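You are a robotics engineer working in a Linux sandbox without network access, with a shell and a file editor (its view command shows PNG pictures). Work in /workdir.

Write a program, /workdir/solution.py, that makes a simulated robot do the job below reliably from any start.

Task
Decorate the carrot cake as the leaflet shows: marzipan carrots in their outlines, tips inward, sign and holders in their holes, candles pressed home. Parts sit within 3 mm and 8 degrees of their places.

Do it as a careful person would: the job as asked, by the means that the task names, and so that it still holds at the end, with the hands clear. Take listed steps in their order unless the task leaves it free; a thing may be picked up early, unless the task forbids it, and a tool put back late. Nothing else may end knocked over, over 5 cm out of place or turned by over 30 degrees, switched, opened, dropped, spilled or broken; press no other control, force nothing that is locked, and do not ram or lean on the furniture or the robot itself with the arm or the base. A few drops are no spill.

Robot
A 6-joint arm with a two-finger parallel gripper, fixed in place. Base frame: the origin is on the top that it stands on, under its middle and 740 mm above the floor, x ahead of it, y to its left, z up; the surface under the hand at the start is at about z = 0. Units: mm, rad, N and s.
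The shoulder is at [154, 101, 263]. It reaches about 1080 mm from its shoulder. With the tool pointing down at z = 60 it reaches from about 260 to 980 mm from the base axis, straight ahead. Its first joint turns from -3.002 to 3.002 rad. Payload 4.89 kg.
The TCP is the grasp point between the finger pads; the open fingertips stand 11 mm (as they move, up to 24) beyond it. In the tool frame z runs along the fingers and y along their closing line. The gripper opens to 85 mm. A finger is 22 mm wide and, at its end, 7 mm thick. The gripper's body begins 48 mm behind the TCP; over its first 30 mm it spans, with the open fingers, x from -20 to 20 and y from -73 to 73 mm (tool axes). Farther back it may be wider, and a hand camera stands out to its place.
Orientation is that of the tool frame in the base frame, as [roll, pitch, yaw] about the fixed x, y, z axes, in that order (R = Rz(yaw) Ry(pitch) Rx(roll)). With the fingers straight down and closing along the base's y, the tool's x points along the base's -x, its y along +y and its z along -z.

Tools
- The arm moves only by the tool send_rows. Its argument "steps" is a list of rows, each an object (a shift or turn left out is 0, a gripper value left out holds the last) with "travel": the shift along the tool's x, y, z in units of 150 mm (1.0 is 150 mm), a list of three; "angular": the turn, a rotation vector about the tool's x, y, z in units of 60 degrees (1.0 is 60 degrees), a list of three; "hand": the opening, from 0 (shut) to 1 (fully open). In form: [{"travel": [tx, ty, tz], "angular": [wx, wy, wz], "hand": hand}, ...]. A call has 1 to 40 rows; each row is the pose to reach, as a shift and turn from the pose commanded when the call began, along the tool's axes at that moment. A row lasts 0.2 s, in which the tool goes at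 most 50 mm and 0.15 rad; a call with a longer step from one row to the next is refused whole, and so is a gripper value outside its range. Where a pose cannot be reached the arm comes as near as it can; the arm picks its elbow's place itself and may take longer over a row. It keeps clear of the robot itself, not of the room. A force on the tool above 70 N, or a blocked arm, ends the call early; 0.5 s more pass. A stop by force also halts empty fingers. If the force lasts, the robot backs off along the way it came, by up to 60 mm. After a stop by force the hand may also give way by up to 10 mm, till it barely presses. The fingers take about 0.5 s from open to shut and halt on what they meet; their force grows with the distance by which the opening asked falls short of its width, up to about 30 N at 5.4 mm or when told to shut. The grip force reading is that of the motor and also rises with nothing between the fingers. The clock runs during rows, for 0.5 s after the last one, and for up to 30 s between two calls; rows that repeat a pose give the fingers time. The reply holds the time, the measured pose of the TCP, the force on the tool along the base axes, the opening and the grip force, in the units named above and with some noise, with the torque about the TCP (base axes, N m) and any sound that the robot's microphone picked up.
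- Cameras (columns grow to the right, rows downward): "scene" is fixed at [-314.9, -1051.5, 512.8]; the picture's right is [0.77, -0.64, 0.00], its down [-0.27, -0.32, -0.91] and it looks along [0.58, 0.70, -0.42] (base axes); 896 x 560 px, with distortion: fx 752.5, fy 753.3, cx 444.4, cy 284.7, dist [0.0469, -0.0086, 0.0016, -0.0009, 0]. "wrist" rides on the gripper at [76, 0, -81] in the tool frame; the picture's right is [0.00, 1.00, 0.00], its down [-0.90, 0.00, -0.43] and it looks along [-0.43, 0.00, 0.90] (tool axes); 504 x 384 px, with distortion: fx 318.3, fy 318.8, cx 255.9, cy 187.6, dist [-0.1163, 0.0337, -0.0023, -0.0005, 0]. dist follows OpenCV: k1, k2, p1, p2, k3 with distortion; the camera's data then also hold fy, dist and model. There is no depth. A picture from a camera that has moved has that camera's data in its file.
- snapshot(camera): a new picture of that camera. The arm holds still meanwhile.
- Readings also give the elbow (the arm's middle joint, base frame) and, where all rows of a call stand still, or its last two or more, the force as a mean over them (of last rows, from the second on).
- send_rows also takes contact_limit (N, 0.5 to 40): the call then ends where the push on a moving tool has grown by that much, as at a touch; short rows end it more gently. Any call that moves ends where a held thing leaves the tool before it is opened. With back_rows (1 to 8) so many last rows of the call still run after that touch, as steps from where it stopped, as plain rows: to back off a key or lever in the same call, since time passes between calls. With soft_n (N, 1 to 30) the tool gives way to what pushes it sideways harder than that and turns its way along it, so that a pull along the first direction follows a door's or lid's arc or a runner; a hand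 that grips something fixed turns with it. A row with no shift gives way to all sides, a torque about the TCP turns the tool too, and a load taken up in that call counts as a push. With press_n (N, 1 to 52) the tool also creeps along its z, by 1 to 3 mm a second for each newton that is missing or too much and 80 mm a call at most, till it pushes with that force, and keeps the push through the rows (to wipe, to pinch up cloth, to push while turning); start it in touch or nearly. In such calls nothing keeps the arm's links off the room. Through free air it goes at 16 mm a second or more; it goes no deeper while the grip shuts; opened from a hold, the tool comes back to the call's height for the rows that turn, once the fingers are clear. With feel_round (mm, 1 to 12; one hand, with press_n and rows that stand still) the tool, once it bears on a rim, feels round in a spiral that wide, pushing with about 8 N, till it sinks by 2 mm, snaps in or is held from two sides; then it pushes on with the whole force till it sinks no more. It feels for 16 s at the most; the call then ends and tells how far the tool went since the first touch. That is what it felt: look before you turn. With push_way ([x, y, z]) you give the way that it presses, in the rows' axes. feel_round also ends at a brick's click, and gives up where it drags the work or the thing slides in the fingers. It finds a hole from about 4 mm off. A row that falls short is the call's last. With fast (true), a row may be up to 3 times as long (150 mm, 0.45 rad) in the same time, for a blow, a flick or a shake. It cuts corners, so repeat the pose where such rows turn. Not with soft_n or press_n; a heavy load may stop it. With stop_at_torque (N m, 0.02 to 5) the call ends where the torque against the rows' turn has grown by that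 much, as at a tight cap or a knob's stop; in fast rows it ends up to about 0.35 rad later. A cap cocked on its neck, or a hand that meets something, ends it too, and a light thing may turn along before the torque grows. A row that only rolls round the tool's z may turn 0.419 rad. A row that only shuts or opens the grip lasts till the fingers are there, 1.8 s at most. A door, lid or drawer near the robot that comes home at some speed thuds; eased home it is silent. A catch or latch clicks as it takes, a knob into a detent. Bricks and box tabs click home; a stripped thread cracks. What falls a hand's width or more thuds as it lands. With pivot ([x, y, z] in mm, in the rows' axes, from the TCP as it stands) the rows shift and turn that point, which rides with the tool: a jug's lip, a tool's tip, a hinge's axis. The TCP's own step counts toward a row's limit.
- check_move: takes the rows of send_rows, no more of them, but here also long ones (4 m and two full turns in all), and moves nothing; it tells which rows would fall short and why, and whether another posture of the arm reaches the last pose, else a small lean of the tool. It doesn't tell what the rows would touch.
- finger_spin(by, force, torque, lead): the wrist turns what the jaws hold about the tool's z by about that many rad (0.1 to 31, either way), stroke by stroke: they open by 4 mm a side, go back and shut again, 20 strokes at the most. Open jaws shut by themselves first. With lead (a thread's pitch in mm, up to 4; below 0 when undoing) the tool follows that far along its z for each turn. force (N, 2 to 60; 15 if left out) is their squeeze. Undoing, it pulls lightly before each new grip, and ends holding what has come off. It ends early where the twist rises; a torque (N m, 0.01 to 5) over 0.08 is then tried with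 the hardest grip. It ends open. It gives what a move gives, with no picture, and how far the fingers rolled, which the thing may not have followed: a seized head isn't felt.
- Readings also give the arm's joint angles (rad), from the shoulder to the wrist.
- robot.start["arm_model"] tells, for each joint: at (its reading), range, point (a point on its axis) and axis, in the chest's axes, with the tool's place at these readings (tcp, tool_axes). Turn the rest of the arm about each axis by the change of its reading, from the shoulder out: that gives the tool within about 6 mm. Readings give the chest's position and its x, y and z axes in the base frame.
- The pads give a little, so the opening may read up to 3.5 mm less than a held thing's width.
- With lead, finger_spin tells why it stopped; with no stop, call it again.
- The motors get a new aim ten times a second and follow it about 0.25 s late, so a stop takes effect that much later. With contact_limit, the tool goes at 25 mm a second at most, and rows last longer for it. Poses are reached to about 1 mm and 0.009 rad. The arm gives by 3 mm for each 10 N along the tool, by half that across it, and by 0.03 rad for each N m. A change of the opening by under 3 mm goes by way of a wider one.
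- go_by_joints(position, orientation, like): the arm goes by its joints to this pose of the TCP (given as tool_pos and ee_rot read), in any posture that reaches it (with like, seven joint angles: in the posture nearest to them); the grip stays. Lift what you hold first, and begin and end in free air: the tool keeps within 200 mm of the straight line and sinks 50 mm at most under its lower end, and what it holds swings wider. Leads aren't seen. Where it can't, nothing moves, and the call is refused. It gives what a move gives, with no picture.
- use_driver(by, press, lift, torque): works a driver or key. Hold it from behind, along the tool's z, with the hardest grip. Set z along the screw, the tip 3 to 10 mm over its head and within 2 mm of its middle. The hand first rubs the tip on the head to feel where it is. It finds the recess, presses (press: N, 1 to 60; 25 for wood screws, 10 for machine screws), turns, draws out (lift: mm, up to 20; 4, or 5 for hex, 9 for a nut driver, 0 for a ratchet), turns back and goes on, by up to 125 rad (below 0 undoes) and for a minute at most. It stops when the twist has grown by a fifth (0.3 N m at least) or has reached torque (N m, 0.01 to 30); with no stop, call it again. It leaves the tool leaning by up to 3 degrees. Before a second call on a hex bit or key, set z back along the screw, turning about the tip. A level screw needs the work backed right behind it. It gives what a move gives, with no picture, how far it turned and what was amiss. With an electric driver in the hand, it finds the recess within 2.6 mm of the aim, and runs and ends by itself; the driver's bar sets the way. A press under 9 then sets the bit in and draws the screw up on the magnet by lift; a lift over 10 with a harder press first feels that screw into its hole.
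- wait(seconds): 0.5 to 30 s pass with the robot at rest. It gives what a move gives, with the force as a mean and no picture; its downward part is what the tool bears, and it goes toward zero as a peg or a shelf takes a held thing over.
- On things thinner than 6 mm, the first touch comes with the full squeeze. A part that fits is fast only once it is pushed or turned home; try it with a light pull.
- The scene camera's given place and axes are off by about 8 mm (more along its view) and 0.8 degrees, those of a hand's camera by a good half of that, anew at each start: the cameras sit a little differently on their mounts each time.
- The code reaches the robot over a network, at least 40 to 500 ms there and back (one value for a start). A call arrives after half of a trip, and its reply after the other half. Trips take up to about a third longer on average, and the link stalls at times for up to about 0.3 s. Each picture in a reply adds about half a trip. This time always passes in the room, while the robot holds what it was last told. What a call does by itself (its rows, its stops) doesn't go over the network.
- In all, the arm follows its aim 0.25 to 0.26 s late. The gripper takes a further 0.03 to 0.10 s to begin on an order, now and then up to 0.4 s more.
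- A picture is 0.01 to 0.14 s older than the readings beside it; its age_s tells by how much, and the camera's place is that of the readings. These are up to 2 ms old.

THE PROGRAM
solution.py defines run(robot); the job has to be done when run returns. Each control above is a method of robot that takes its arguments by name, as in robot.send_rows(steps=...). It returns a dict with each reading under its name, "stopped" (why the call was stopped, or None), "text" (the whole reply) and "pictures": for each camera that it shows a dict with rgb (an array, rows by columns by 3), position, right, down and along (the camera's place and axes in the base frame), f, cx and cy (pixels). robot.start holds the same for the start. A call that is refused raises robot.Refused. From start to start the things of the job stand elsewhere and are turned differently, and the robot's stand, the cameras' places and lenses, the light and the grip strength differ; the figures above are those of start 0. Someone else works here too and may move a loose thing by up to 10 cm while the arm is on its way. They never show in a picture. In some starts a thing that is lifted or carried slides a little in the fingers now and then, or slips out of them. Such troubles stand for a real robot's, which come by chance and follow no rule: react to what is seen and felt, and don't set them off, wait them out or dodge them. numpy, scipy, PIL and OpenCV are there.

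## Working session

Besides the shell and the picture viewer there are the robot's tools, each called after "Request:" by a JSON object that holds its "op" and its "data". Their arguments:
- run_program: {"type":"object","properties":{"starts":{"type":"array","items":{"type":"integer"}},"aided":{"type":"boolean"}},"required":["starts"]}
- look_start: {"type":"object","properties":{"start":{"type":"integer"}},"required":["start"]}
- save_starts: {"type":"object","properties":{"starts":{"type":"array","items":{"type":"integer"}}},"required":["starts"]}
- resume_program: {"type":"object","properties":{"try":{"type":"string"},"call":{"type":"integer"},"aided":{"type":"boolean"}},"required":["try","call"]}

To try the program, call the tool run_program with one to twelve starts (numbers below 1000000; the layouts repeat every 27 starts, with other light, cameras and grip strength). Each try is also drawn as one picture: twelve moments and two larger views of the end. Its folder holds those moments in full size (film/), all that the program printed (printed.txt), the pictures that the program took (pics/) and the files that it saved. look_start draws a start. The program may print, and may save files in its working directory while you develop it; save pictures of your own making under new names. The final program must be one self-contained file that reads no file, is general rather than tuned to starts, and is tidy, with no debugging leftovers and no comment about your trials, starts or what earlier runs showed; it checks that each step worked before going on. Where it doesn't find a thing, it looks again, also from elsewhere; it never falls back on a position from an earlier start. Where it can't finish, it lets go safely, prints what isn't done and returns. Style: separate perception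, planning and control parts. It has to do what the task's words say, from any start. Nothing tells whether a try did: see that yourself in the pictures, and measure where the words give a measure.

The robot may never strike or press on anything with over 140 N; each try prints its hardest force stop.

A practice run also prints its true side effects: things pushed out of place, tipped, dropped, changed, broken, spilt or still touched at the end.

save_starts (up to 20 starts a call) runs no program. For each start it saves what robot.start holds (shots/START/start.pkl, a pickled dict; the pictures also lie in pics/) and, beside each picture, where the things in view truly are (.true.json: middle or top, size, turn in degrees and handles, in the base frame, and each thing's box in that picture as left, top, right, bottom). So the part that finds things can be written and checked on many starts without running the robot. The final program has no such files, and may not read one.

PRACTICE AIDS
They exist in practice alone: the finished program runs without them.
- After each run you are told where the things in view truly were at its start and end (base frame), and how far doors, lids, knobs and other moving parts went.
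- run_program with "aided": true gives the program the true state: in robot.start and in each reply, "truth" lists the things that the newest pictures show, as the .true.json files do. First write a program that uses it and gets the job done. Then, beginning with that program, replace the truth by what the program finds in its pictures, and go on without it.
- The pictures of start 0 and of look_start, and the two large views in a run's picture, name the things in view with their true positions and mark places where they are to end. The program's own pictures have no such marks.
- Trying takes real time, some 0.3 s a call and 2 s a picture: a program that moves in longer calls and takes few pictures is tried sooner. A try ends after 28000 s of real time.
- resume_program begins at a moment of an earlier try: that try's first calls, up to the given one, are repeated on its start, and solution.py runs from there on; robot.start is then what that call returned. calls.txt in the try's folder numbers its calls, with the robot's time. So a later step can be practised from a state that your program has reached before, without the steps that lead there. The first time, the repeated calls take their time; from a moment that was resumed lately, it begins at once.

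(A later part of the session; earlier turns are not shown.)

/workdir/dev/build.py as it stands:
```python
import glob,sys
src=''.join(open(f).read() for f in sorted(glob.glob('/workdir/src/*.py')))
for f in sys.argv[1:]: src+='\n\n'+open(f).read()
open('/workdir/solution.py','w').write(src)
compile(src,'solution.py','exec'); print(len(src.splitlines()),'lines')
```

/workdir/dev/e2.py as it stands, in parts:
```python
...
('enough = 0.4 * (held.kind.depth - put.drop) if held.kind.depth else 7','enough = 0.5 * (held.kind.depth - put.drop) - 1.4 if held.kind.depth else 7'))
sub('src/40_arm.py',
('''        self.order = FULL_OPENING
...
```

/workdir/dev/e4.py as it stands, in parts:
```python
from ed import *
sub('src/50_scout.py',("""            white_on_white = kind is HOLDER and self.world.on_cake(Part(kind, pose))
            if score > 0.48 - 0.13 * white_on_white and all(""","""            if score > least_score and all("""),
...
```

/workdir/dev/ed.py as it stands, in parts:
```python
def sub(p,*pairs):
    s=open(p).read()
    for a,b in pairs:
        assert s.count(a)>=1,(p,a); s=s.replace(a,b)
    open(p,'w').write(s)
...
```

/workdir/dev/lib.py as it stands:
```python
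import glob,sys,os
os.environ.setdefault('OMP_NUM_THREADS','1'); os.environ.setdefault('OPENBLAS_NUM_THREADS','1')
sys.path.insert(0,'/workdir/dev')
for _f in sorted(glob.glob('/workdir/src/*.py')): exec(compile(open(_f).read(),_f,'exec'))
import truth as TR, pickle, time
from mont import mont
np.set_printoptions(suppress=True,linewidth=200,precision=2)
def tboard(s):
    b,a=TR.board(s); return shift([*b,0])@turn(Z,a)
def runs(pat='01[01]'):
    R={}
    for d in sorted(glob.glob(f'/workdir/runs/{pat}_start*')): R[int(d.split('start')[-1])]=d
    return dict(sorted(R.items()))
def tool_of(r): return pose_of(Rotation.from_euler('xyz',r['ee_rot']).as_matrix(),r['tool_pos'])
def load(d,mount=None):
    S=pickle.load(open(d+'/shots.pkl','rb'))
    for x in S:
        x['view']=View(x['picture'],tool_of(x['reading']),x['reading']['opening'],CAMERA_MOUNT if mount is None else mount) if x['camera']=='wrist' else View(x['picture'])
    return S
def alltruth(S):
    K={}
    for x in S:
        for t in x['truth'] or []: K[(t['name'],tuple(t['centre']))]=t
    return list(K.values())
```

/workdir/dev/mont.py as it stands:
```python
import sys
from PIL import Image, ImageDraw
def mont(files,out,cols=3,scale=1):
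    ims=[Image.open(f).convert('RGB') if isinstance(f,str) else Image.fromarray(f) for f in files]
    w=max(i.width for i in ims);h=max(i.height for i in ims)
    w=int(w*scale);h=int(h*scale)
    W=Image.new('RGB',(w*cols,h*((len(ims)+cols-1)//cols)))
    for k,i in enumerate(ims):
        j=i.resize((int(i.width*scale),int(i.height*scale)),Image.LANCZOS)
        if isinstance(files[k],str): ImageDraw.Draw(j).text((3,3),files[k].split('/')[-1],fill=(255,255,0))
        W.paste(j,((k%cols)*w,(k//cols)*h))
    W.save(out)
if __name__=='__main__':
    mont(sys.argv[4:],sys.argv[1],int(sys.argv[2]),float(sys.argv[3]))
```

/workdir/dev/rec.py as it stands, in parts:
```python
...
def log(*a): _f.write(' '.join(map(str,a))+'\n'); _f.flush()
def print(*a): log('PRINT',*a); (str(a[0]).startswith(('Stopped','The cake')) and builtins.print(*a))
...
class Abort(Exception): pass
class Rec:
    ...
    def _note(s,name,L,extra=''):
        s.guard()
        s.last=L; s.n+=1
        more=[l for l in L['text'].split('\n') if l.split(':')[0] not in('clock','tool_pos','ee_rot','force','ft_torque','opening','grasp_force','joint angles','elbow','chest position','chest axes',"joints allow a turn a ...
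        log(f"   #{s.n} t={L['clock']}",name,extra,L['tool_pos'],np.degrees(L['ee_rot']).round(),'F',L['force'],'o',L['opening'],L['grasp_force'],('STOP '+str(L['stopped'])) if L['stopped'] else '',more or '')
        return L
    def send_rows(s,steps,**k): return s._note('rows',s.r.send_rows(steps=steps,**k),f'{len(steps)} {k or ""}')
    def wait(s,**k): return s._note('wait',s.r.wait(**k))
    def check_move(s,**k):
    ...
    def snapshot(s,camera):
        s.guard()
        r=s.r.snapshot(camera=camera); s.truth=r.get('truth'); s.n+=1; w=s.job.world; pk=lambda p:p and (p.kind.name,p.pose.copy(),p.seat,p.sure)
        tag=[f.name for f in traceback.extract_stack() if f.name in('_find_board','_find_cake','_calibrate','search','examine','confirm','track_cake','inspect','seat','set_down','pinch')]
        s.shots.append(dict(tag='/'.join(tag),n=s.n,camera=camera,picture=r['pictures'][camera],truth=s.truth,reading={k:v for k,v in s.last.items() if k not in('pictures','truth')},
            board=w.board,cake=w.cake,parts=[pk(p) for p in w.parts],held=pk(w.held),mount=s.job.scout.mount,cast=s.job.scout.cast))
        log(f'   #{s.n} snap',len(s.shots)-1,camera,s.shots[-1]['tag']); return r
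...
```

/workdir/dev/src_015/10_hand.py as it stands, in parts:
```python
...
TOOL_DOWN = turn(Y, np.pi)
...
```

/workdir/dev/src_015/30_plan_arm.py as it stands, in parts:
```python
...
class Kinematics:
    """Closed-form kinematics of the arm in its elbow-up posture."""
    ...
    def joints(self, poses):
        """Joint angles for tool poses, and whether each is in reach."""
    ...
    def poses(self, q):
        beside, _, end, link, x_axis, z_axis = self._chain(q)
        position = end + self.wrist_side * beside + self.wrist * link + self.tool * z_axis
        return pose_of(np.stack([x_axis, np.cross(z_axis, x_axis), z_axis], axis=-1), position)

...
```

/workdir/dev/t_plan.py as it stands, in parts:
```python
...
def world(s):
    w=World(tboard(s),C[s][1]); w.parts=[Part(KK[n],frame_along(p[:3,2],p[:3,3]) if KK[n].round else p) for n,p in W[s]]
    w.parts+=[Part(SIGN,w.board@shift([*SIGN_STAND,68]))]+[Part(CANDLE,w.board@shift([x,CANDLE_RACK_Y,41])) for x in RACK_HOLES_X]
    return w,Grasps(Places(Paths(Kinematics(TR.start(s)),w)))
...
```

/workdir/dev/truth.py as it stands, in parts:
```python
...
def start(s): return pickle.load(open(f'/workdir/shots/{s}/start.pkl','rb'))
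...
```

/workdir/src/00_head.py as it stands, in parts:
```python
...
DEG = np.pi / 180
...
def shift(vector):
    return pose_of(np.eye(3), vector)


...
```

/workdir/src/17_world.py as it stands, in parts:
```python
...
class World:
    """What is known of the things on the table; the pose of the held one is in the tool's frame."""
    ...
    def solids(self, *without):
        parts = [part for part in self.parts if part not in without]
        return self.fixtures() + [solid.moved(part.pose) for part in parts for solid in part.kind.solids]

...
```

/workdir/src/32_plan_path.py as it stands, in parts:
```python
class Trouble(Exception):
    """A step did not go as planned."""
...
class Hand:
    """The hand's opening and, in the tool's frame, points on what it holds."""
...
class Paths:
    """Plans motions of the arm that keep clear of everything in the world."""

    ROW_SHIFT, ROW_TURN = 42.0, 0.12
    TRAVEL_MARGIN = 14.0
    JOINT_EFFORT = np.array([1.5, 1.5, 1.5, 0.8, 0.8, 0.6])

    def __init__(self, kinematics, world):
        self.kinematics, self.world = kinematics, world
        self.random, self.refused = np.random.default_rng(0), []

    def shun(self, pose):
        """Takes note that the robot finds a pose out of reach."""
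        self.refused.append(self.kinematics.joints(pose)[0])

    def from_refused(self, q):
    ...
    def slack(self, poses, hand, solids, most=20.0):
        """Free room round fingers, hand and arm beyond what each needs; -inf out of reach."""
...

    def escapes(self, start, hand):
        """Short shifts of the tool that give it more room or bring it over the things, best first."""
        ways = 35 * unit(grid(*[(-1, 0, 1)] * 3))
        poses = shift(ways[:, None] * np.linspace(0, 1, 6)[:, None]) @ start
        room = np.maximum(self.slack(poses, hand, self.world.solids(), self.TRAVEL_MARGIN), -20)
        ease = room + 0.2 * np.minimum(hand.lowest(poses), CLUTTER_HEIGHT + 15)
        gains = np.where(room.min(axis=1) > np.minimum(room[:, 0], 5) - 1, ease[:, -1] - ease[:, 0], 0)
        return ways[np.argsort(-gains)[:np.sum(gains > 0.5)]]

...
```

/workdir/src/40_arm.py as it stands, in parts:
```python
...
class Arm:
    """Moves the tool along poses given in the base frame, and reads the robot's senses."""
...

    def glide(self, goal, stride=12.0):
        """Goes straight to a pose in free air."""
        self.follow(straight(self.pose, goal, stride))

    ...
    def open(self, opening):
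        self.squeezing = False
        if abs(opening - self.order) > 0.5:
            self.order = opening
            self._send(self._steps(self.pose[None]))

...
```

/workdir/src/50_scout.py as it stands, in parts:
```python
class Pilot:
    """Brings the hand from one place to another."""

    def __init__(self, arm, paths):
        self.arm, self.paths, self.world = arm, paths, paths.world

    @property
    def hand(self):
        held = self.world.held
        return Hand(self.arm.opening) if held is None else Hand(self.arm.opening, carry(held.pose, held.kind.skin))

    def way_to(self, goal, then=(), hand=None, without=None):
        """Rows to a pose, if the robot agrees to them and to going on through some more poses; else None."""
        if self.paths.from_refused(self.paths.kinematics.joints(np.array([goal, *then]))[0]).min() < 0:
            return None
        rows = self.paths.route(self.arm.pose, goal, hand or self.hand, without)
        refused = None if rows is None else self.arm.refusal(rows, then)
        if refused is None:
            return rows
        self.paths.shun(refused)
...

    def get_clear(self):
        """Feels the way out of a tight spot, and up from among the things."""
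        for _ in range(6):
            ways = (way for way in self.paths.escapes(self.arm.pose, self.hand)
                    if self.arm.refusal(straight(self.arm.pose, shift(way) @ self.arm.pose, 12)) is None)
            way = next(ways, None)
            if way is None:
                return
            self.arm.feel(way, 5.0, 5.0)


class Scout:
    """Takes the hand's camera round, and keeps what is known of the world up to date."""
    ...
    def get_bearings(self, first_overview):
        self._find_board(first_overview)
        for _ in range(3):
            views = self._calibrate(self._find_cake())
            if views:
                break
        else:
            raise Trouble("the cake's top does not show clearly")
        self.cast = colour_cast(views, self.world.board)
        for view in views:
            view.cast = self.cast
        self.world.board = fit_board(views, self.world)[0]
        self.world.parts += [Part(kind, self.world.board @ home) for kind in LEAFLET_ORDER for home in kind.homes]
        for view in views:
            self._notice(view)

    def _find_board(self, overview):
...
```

View /workdir/pics/a.png

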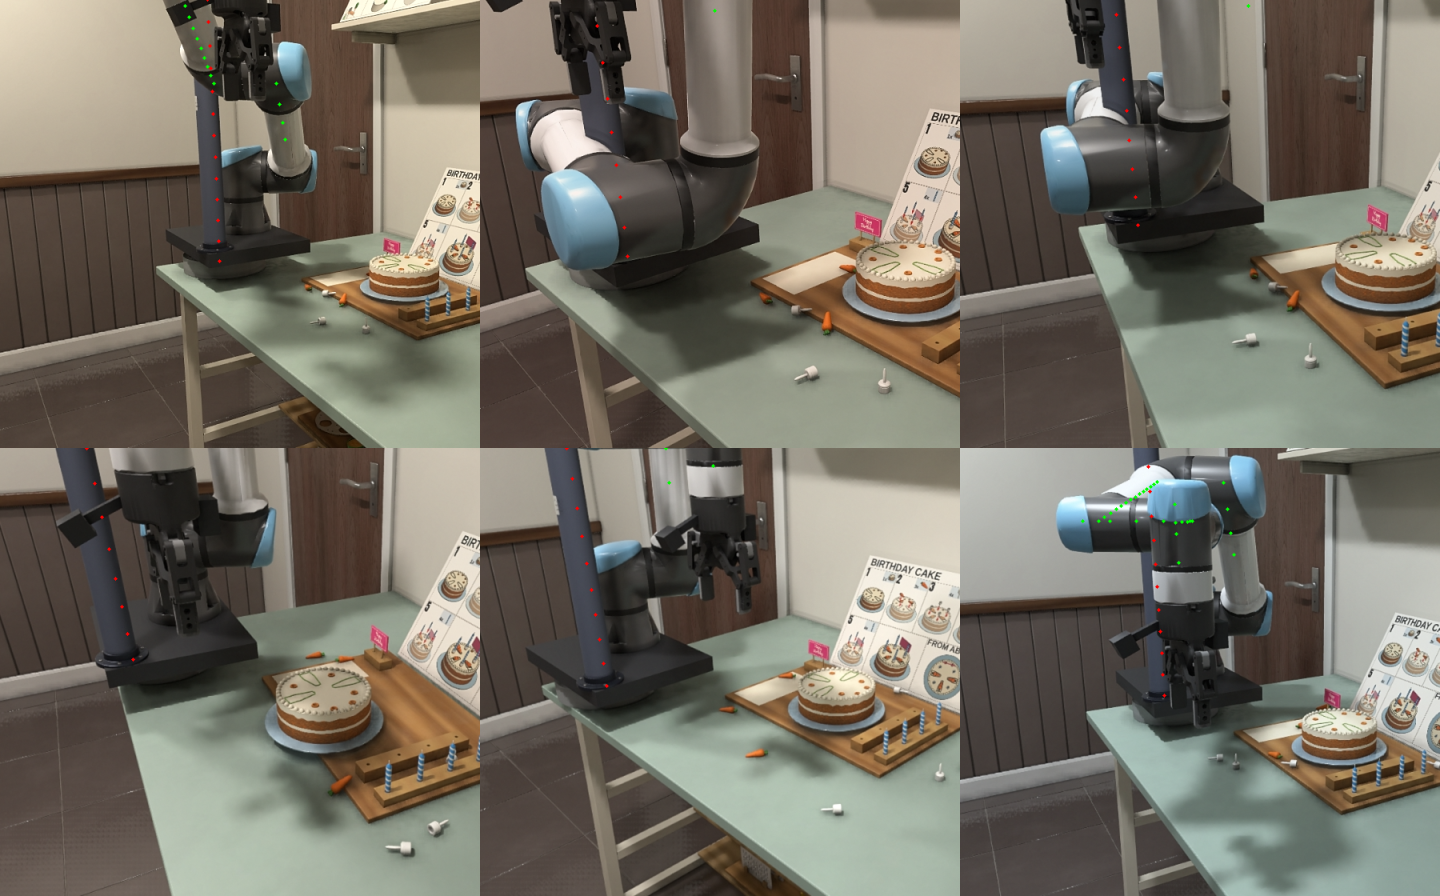

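```bash
cd /workdir && cat > dev/t_start.py <<'E'
from lib import *
import pickle,glob,time,sys
np.set_printoptions(suppress=True,linewidth=200,precision=0)
A=[]
for d in sorted(glob.glob('shots/*/start.pkl'),key=lambda p:int(p.split('/')[1])):
    s=pickle.load(open(d,'rb')); n=int(d.split('/')[1])
    K=Kinematics(s); T=tool_of(s)
    q,ok=K.joints(T); P=Paths(K,World()); qa=np.array(s['joint angles'])[[0,1,3,4,5,6]]
    sl=P.slack(T[None],Hand(85),P.world.solids())[0]
    A.append([n,*s['tool_pos'],*np.degrees(qa)])
    if sl<0 or np.abs(qa-q).max()>0.02: print(n,n%27,np.array(s['tool_pos']),np.degrees(qa),ok,round(sl,1),np.abs(qa-q).max()>0.02)
A=np.array(A); print(A.min(0),A.max(0))
for L in range(27): print(L,[tuple(a[1:4].round().astype(int).tolist()) for a in A if a[0]%27==L])
E
./py dev/t_start.py
```

```text
9 9 [  10. -522.  371.] [-110.    3.   98.  101.   90. -110.] True -7.7 False
17 17 [ -32. -559.  318.] [-113.   11.   97.  108.   90. -113.] True -19.1 False
47 20 [-237. -739.  464.] [-122.   54.    6.   60.   90. -122.] False -inf False
101 20 [-161. -353.  384.] [ 77. -93.  83. -10.  90.  77.] True -30.6 True
104 23 [ -45. -562.  348.] [-114.   10.   93.  103.   90. -114.] True -23.4 False
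128 20 [-146. -360.  384.] [ 79. -93.  83. -10.  90.  79.] True -39.3 True
131 23 [ -22. -560.  320.] [-112.   10.   97.  108.   90. -112.] True -15.4 False
137 2 [ -52. -558.  326.] [-115.   11.   96.  107.   90. -115.] True -26.4 False
141 6 [  58. -429.  364.] [-108.  -10.  111.  101.   90. -108.] True -1.6 False
[   0. -237. -767.  254. -122.  -93.    6.  -10.   90. -122.] [178. 637. 416. 464.  79.  54. 125. 115.  90.  79.]
0 [(509, -235, 327), (72, -474, 344), (-219, -745, 254), (158, -620, 294)]
1 [(437, -178, 330), (141, -533, 288), (50, -519, 351), (297, -493, 275)]
2 [(63, -432, 321), (271, -556, 320), (-52, -558, 326), (23, -613, 291)]
3 [(401, -348, 318), (258, -425, 279), (482, -316, 343), (507, 204, 296)]
4 [(596, -78, 348), (235, -514, 316), (314, -397, 381), (428, -115, 294)]
5 [(102, -583, 290), (220, -471, 284), (243, -386, 376), (-130, -765, 333)]
6 [(534, -335, 303), (317, -361, 298), (58, -429, 364), (311, -496, 302)]
7 [(470, -170, 298), (474, 5, 374), (362, -301, 368), (239, -465, 354), (632, -97, 374)]
8 [(164, -507, 296), (510, -173, 281), (174, -523, 344), (192, -389, 318)]
9 [(10, -522, 371), (515, -347, 309), (51, -466, 384), (179, -447, 356)]
10 [(265, -413, 372), (581, -182, 281), (88, -461, 365), (571, -154, 282)]
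11 [(468, -276, 278), (538, 55, 356), (215, -507, 328), (606, -23, 330)]
12 [(434, -286, 294), (455, 137, 355), (383, -373, 319), (515, -294, 374)]
13 [(495, 171, 282), (607, -163, 347), (547, -331, 310), (352, 416, 346)]
14 [(91, -458, 365), (411, -148, 364), (368, -498, 291), (81, -614, 294)]
15 [(567, -153, 374), (418, -276, 300), (481, 116, 288), (248, -592, 372)]
16 [(334, -349, 281), (130, -517, 277), (300, -444, 347), (530, -225, 316)]
17 [(-32, -559, 318), (262, -457, 284), (340, -467, 288)]
18 [(447, -66, 302), (92, -582, 283), (284, -326, 348)]
19 [(35, -622, 310), (-120, -767, 344), (266, -488, 317), (518, -215, 336)]
20 [(436, -273, 304), (-237, -739, 464), (-161, -353, 384), (-146, -360, 384), (334, -484, 299)]
21 [(574, -38, 333), (582, -165, 385), (294, -344, 302), (389, -333, 295)]
22 [(637, -6, 322), (412, 142, 337), (264, -536, 292), (272, -455, 321)]
23 [(85, -494, 365), (-45, -562, 348), (-22, -560, 320), (182, -445, 357)]
24 [(625, -140, 300), (237, -574, 289), (598, -188, 324), (468, 103, 286)]
25 [(369, -261, 375), (171, -403, 366), (4, -619, 355), (548, -182, 279)]
26 [(193, -534, 330), (262, -357, 348), (120, -427, 381), (255, -507, 344)]
```

```bash
cd /workdir
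cat > dev/e6.py <<'E'
def run(robot):
    np.set_printoptions(suppress=True,linewidth=200,precision=1)
    s=robot.start; K=Kinematics(s)
    print(np.degrees(s['joint angles']))
    goal=shift([200,-400,330])@TOOL_DOWN
    q=K.joints(goal)[0]
    try:
        r=robot.go_by_joints(position=goal[:3,3].tolist(),orientation=Rotation.from_matrix(goal[:3,:3]).as_euler('xyz').tolist(),like=np.insert(q,2,0).tolist())
        print(r['text'][:700]); print(np.degrees(r['joint angles']),np.degrees(q))
    except robot.Refused as e: print('REFUSED',e)
E
./py dev/build.py dev/e6.py
```

```text
2446 lines
```

Request:
{"op": "run_program", "data": {"starts": [101,47,137], "aided": true}}

```text
start 101: the program ran to its end; ended at 0 s after 1 calls; force stops 0; side effects: none; picture: runs/027_start101/film.png
truly, at the start (base frame, mm): carrot cake middle [262.0, -470.0, 46.0], turned -90.0 degrees; candle holder middle [107.0, -387.0, 11.0], turned -135.0 degrees; candle holder middle [221.0, -778.0, 17.0], turned -66.0 degrees; candle holder middle [-6.0, -526.0, 8.0], turned 83.0 degrees; candle holder middle [55.0, -614.0, 17.0], turned 168.0 degrees; marzipan carrot middle [267.0, -330.0, 17.0], turned -85.0 degrees; marzipan carrot middle [93.0, -305.0, 5.0], turned -105.0 degrees; marzipan carrot middle [105.0, -447.0, 13.0], turned -132.0 degrees; birthday sign middle [359.0, -290.0, 48.0], turned -90.0 degrees; birthday candle middle [157.0, -680.0, 41.0], turned 90.0 degrees; birthday candle middle [212.0, -680.0, 41.0], turned 90.0 degrees; birthday candle middle [267.0, -680.0, 41.0], turned 90.0 degrees; birthday candle middle [322.0, -680.0, 41.0], turned 90.0 degrees
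truly, at the end (base frame, mm): carrot cake middle [262.0, -470.0, 46.0], turned -90.0 degrees; candle holder middle [107.0, -387.0, 11.0], turned -135.0 degrees; candle holder middle [221.0, -778.0, 17.0], turned -66.0 degrees; candle holder middle [-6.0, -526.0, 8.0], turned 83.0 degrees; candle holder middle [55.0, -614.0, 17.0], turned 168.0 degrees; marzipan carrot middle [267.0, -330.0, 17.0], turned -85.0 degrees; marzipan carrot middle [93.0, -305.0, 5.0], turned -105.0 degrees; marzipan carrot middle [105.0, -447.0, 13.0], turned -132.0 degrees; birthday sign middle [359.0, -290.0, 48.0], turned -90.0 degrees; birthday candle middle [157.0, -680.0, 41.0], turned 90.0 degrees; birthday candle middle [212.0, -680.0, 41.0], turned 90.0 degrees; birthday candle middle [267.0, -680.0, 41.0], turned 90.0 degrees; birthday candle middle [322.0, -680.0, 41.0], turned 90.0 degrees
[ 76.7 -93.    0.   82.7 -10.3  90.   76.7]
REFUSED it found no way there; nothing moved

start 47: the program ran to its end; ended at 3 s after 1 calls; force stops 0; side effects: none; picture: runs/027_start47/film.png
truly, at the start (base frame, mm): carrot cake middle [262.0, -470.0, 46.0], turned -90.0 degrees; candle holder middle [107.0, -387.0, 11.0], turned -135.0 degrees; candle holder middle [221.0, -778.0, 17.0], turned -66.0 degrees; candle holder middle [-6.0, -526.0, 8.0], turned 83.0 degrees; candle holder middle [55.0, -614.0, 17.0], turned 168.0 degrees; marzipan carrot middle [93.0, -305.0, 5.0], turned -105.0 degrees; marzipan carrot middle [105.0, -447.0, 13.0], turned -132.0 degrees; birthday sign middle [359.0, -290.0, 48.0], turned -90.0 degrees; birthday candle middle [157.0, -680.0, 41.0], turned 90.0 degrees; birthday candle middle [212.0, -680.0, 41.0],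 turned 90.0 degrees; birthday candle middle [267.0, -680.0, 41.0], turned 90.0 degrees; birthday candle middle [322.0, -680.0, 41.0], turned 90.0 degrees
truly, at the end (base frame, mm): carrot cake middle [262.0, -470.0, 46.0], turned -90.0 degrees; candle holder middle [107.0, -387.0, 11.0], turned -135.0 degrees; candle holder middle [221.0, -778.0, 17.0], turned -66.0 degrees; candle holder middle [-6.0, -526.0, 8.0], turned 83.0 degrees; candle holder middle [55.0, -614.0, 17.0], turned 168.0 degrees; marzipan carrot middle [267.0, -330.0, 17.0], turned -85.0 degrees; marzipan carrot middle [93.0, -305.0, 5.0], turned -105.0 degrees; marzipan carrot middle [105.0, -447.0, 13.0], turned -132.0 degrees; birthday sign middle [359.0, -290.0, 48.0], turned -90.0 degrees; birthday candle middle [157.0, -680.0, 41.0], turned 90.0 degrees; birthday candle middle [212.0, -680.0, 41.0], turned 90.0 degrees; birthday candle middle [267.0, -680.0, 41.0], turned 90.0 degrees; birthday candle middle [322.0, -680.0, 41.0], turned 90.0 degrees; cake board middle [262.0, -470.0, 16.0], turned -90.0 degrees; leaflet middle [522.0, -470.0, 133.0], turned -90.0 degrees
[-121.6   54.     0.     6.4   60.4   90.  -121.6]
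clock: 3.1
tool_pos: [199.9, -400.1, 329.8]
ee_rot: [-3.14, 0.0, -3.141]
force: [-0.4, 0.3, 0.4]
ft_torque: [-0.01, 0.01, -0.01]
opening: 85.2
grasp_force: 0.1
joint angles: [-1.555, -0.176, 0.0, 2.03, 1.855, 1.571, -1.557]
elbow: [66.6, 73.8, 681.5]
chest position: [-0.1, 0.1, 263.1]
chest axes: [[1.0, 0.0001, 0.0], [-0.0001, 1.0, 0.0], [0.0, 0.0, 1.0]]
[-89.1 -10.1   0.  116.3 106.3  90.  -89.2] [-89.1 -10.1 116.3 106.2  90.  -89.1]

start 137: the program ran to its end; ended at 2 s after 1 calls; force stops 0; side effects: none; picture: runs/027_start137/film.png
truly, at the start (base frame, mm): carrot cake middle [266.0, -412.0, 46.0], turned 12.0 degrees; candle holder middle [339.0, -701.0, 17.0], turned 180.0 degrees; candle holder middle [152.0, -462.0, 17.0], turned -58.0 degrees; candle holder middle [451.0, -560.0, 18.0], turned 168.0 degrees; candle holder middle [434.0, -456.0, 18.0], turned -84.0 degrees; marzipan carrot middle [186.0, -214.0, 17.0], turned 172.0 degrees; marzipan carrot middle [396.0, -138.0, 7.0], turned -5.0 degrees; marzipan carrot middle [301.0, -214.0, 17.0], turned 47.0 degrees; birthday sign middle [409.0, -240.0, 48.0], turned -90.0 degrees; birthday candle middle [207.0, -630.0, 41.0], turned 90.0 degrees; birthday candle middle [262.0, -630.0, 41.0], turned 90.0 degrees; birthday candle middle [317.0, -630.0, 41.0], turned 90.0 degrees; birthday candle middle [372.0, -630.0, 41.0], turned 90.0 degrees
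truly, at the end (base frame, mm): carrot cake middle [266.0, -412.0, 46.0], turned 12.0 degrees; candle holder middle [339.0, -701.0, 17.0], turned 180.0 degrees; candle holder middle [152.0, -462.0, 17.0], turned -58.0 degrees; candle holder middle [451.0, -560.0, 18.0], turned 168.0 degrees; candle holder middle [434.0, -456.0, 18.0], turned -84.0 degrees; marzipan carrot middle [186.0, -214.0, 17.0], turned 172.0 degrees; marzipan carrot middle [396.0, -138.0, 7.0], turned -5.0 degrees; marzipan carrot middle [301.0, -214.0, 17.0], turned 47.0 degrees; birthday sign middle [409.0, -240.0, 48.0], turned -90.0 degrees; birthday candle middle [207.0, -630.0, 41.0], turned 90.0 degrees; birthday candle middle [262.0, -630.0, 41.0], turned 90.0 degrees; birthday candle middle [317.0, -630.0, 41.0], turned 90.0 degrees; birthday candle middle [372.0, -630.0, 41.0], turned 90.0 degrees; cake board middle [312.0, -420.0, 16.0], turned -90.0 degrees; leaflet middle [572.0, -420.0, 133.0], turned -90.0 degrees
[-115.    10.6    0.    96.2  106.8   90.1 -114.9]
clock: 2.2
tool_pos: [199.8, -400.8, 330.1]
ee_rot: [3.14, 0.0, 3.142]
force: [-0.6, -0.8, -1.1]
ft_torque: [0.0, -0.02, 0.03]
opening: 85.3
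grasp_force: 0.0
joint angles: [-1.557, -0.173, 0.0, 2.026, 1.852, 1.571, -1.557]
elbow: [66.9, 72.2, 683.3]
chest position: [0.2, -0.1, 263.0]
chest axes: [[1.0, 0.0, 0.0], [0.0, 1.0, 0.0], [0.0, 0.0, 1.0]]
[-89.2  -9.9   0.  116.1 106.1  90.  -89.2] [-89.2 -10.1 116.3 106.2  90.  -89.2]
```

```bash
cd /workdir && cat > /tmp/p.py <<'E'
from ed import *
sub('src/32_plan_path.py',
('''    JOINT_EFFORT = np.array([1.5, 1.5, 1.5, 0.8, 0.8, 0.6])
''','''    JOINT_EFFORT = np.array([1.5, 1.5, 1.5, 0.8, 0.8, 0.6])
    HOME = np.array([-90, -10, 122, 112, 90, -90]) * DEG
'''),
('''    def escapes(self, start, hand):''','''    def is_roomy(self, q, hand):
        """Whether joint angles are of the posture that is planned for, and leave room to set out."""
        pose = self.kinematics.poses(q[None])
        return np.allclose(self.kinematics.joints(pose)[0], q) and self.slack(pose, hand, self.world.solids())[0] > 5

    def way_home(self, q):
        """Joint angles on a way from any posture to HOME. An arm that leans back first swings clear of its post."""
        waypoints = [q, *[np.r_[0, q[1:]]] * int(q[1] < -45 * DEG), self.HOME]
        return np.concatenate([np.linspace(a, b, int(np.abs(b - a).max() / (40 * DEG)) + 2)[1:]
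                               for a, b in zip(waypoints, waypoints[1:])])

    def escapes(self, start, hand):'''))
sub('src/40_arm.py',
('''    @property
    def opening(self):''','''    @property
    def joints(self):
        return np.delete(self.reading["joint angles"], 2)

    @property
    def opening(self):'''),
('''    def glide(self, goal, stride=12.0):''','''    def swing(self, pose, joints):
        """Goes by the joints to a pose, in the posture of some joint angles; stays where it is if it cannot."""
        with suppress(self.robot.Refused):
            self.reading = self.robot.go_by_joints(
                position=pose[:3, 3].tolist(), orientation=Rotation.from_matrix(pose[:3, :3]).as_euler("xyz").tolist(),
                like=np.insert(joints, 2, 0).tolist())

    def glide(self, goal, stride=12.0):'''))
sub('src/50_scout.py',
('''    def get_clear(self):''','''    def get_ready(self):
        """Brings an arm that stands cramped, stretched or in another posture to where it can set out."""
        for _ in range(3):
            if self.paths.is_roomy(self.arm.joints, self.hand):
                return
            for q in self.paths.way_home(self.arm.joints):
                self.arm.swing(self.paths.kinematics.poses(q), q)
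        raise Trouble("the arm does not get out of its posture")

    def get_clear(self):'''),
('''        self._find_board(first_overview)
''','''        self.pilot.get_ready()
        self._find_board(first_overview)
'''))
sub('dev/rec.py',('''    def wait(s,**k):''','''    def go_by_joints(s,**k):
        try: r=s._note('joints',s.r.go_by_joints(**k),str(np.degrees(k['like'])))
        except s.Refused as e: log('JOINTS REFUSED',e,np.degrees(k['like'])); raise
        log('JOINTS',np.degrees(r['joint angles'])); return r
    def wait(s,**k):'''))
E
./py /tmp/p.py; cat > dev/e6.py <<'E'
def _stop(s,*a): raise Abort('ready')
_sw=Arm.swing
def _sw2(s,p,q):
    _sw(s,p,q); R.r.snapshot(camera='wrist'); R.r.snapshot(camera='scene')
Arm.swing=_sw2
Scout._find_board=_stop
E
./py dev/build.py dev/rec.py dev/e6.py; cat > /tmp/t.py <<'E'
from lib import *
n=0
for d in sorted(glob.glob('shots/*/start.pkl'),key=lambda p:int(p.split('/')[1])):
    s=pickle.load(open(d,'rb')); P=Paths(Kinematics(s),World()); q=np.delete(s['joint angles'],2)
    if not P.is_roomy(q,Hand(85)): print(d.split('/')[1],len(P.way_home(q)),end='; ')
print(P.is_roomy(P.HOME,Hand(85)),P.kinematics.poses(P.HOME))
E
./py /tmp/t.py
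```

```text
2567 lines
2 1; 9 1; 17 1; 47 3; 101 7; 104 1; 128 7; 131 1; 133 1; 135 2; 137 1; 141 1; 144 1; True [[  -1.      0.      0.    193.89]
 [  -0.      1.     -0.   -389.46]
 [  -0.     -0.     -1.    292.52]
 [   0.      0.      0.      1.  ]]
```

Request:
{"op": "run_program", "data": {"starts": [101,128], "aided": true}}

```text
start 101: the program ran to its end; ended at 18 s after 21 calls; force stops 0; side effects: none; picture: runs/028_start101/film.png
truly, at the start (base frame, mm): carrot cake middle [262.0, -470.0, 46.0], turned -90.0 degrees; candle holder middle [107.0, -387.0, 11.0], turned -135.0 degrees; candle holder middle [221.0, -778.0, 17.0], turned -66.0 degrees; candle holder middle [-6.0, -526.0, 8.0], turned 83.0 degrees; candle holder middle [55.0, -614.0, 17.0], turned 168.0 degrees; marzipan carrot middle [267.0, -330.0, 17.0], turned -85.0 degrees; marzipan carrot middle [93.0, -305.0, 5.0], turned -105.0 degrees; marzipan carrot middle [105.0, -447.0, 13.0], turned -132.0 degrees; birthday sign middle [359.0, -290.0, 48.0], turned -90.0 degrees; birthday candle middle [157.0, -680.0, 41.0], turned 90.0 degrees; birthday candle middle [212.0, -680.0, 41.0], turned 90.0 degrees; birthday candle middle [267.0, -680.0, 41.0], turned 90.0 degrees; birthday candle middle [322.0, -680.0, 41.0], turned 90.0 degrees
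truly, at the end (base frame, mm): carrot cake middle [262.0, -470.0, 46.0], turned -90.0 degrees; candle holder middle [107.0, -387.0, 11.0], turned -135.0 degrees; candle holder middle [221.0, -778.0, 17.0], turned -66.0 degrees; candle holder middle [-6.0, -526.0, 8.0], turned 83.0 degrees; candle holder middle [55.0, -614.0, 17.0], turned 168.0 degrees; marzipan carrot middle [267.0, -330.0, 17.0], turned -85.0 degrees; marzipan carrot middle [93.0, -305.0, 5.0], turned -105.0 degrees; marzipan carrot middle [105.0, -447.0, 13.0], turned -132.0 degrees; birthday sign middle [359.0, -290.0, 48.0], turned -90.0 degrees; birthday candle middle [157.0, -680.0, 41.0], turned 90.0 degrees; birthday candle middle [212.0, -680.0, 41.0], turned 90.0 degrees; birthday candle middle [267.0, -680.0, 41.0], turned 90.0 degrees; birthday candle middle [322.0, -680.0, 41.0], turned 90.0 degrees; cake board middle [262.0, -470.0, 16.0], turned -90.0 degrees; leaflet middle [522.0, -470.0, 133.0], turned -90.0 degrees
ABORT ready

start 128: the program ran to its end; ended at 27 s after 21 calls; force stops 0; side effects: none; picture: runs/028_start128/film.png
truly, at the start (base frame, mm): carrot cake middle [262.0, -470.0, 46.0], turned -90.0 degrees; candle holder middle [107.0, -387.0, 11.0], turned -135.0 degrees; candle holder middle [221.0, -778.0, 17.0], turned -66.0 degrees; candle holder middle [-6.0, -526.0, 8.0], turned 83.0 degrees; candle holder middle [55.0, -614.0, 17.0], turned 168.0 degrees; marzipan carrot middle [267.0, -330.0, 17.0], turned -85.0 degrees; marzipan carrot middle [93.0, -305.0, 5.0], turned -105.0 degrees; marzipan carrot middle [105.0, -447.0, 13.0], turned -132.0 degrees; birthday sign middle [359.0, -290.0, 48.0], turned -90.0 degrees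; birthday candle middle [157.0, -680.0, 41.0], turned 90.0 degrees; birthday candle middle [212.0, -680.0, 41.0], turned 90.0 degrees; birthday candle middle [267.0, -680.0, 41.0], turned 90.0 degrees; birthday candle middle [322.0, -680.0, 41.0], turned 90.0 degrees
truly, at the end (base frame, mm): carrot cake middle [262.0, -470.0, 46.0], turned -90.0 degrees; candle holder middle [107.0, -387.0, 11.0], turned -135.0 degrees; candle holder middle [221.0, -778.0, 17.0], turned -66.0 degrees; candle holder middle [-6.0, -526.0, 8.0], turned 83.0 degrees; candle holder middle [55.0, -614.0, 17.0], turned 168.0 degrees; marzipan carrot middle [267.0, -330.0, 17.0], turned -85.0 degrees; marzipan carrot middle [93.0, -305.0, 5.0], turned -105.0 degrees; marzipan carrot middle [105.0, -447.0, 13.0], turned -132.0 degrees; birthday sign middle [359.0, -290.0, 48.0], turned -90.0 degrees; birthday candle middle [157.0, -680.0, 41.0], turned 90.0 degrees; birthday candle middle [212.0, -680.0, 41.0], turned 90.0 degrees; birthday candle middle [267.0, -680.0, 41.0], turned 90.0 degrees; birthday candle middle [322.0, -680.0, 41.0], turned 90.0 degrees; cake board middle [262.0, -470.0, 16.0], turned -90.0 degrees; leaflet middle [522.0, -470.0, 133.0], turned -90.0 degrees
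ABORT ready
```

```bash
cd /workdir && d=$(ls -d runs/*_start101 | tail -1); echo $d; cut -c1-220 $d/log.txt | head -30;  cut -c1-220 ${d/101/128}/log.txt | grep -v '#' | head
```

```text
runs/028_start101
   #1 t=2.3 joints [ 38.4 -93.    0.   82.7 -10.3  90.   76.7] [-332.1, -140.6, 384.3] [180.   0. 142.] F [0.2, 0.3, 0.2] o 85.4 0.3  
JOINTS [ 38.5 -93.    0.   82.8 -10.2  90.   76.6]
   #2 t=5.3 joints [  0.  -93.    0.   82.7 -10.3  90.   76.7] [-334.7, 134.0, 385.0] [-180.    0.  103.] F [0.3, 0.5, 0.3] o 85.4 0.0  
JOINTS [  0.  -92.9   0.   82.6 -10.4  90.   76.6]
   #3 t=7.7 joints [-18.  -76.4   0.   90.5  14.1  90.   43.4] [-105.4, 194.7, 501.5] [-180.   -0.  119.] F [0.0, 0.5, -0.6] o 85.4 0.0  
JOINTS [-18.  -76.3   0.   90.5  14.   90.   43.4]
   #4 t=9.8 joints [-36.  -59.8   0.   98.4  38.6  90.   10. ] [120.1, 120.8, 541.2] [180.  -0. 134.] F [-1.8, -1.1, 0.1] o 85.4 0.0  
JOINTS [-32.  -58.9   0.   98.8  39.7  89.9  14.1]
   #5 t=12.0 joints [-54.  -43.2   0.  106.3  63.1  90.  -23.3] [261.8, -50.3, 508.6] [-180.    0.  149.] F [-0.9, 0.4, 0.3] o 85.4 0.0  
JOINTS [-53.9 -43.1   0.  106.2  63.1  90.1 -23.1]
   #6 t=14.1 joints [-72.  -26.6   0.  114.1  87.5  90.  -56.7] [280.9, -246.1, 418.5] [180.  -0. 164.] F [0.6, -1.1, 0.5] o 85.4 0.1  
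JOINTS [-71.9 -26.2   0.  113.8  87.2  90.2 -56.3]
   #7 t=17.1 joints [-90. -10.   0. 122. 112.  90. -90.] [194.1, -389.3, 292.7] [-180.    0.  180.] F [-0.2, -0.2, -0.5] o 85.4 0.1  
JOINTS [-90.  -10.1   0.  122.1 112.1  89.9 -89.7]
ABORT ready
real 47 cpu 1 shots 0 clock 17.1
JOINTS [ 39.5 -93.1   0.   83.2 -10.   90.   78.8]
JOINTS [  0.2 -93.2   0.   83.   -9.8  89.9  79.2]
JOINTS [-18.1 -76.4   0.   90.9  14.5  90.1  45.1]
JOINTS [-36.6 -59.8   0.   98.6  38.7  90.   10.7]
JOINTS [-54.5 -43.2   0.  106.3  62.9  89.7 -22.9]
JOINTS [-72.2 -26.5   0.  114.   87.3  89.8 -56.4]
JOINTS [-90.2 -10.    0.  121.9 111.8  89.6 -90. ]
ABORT ready
real 52 cpu 1 shots 0 clock 25.1
```

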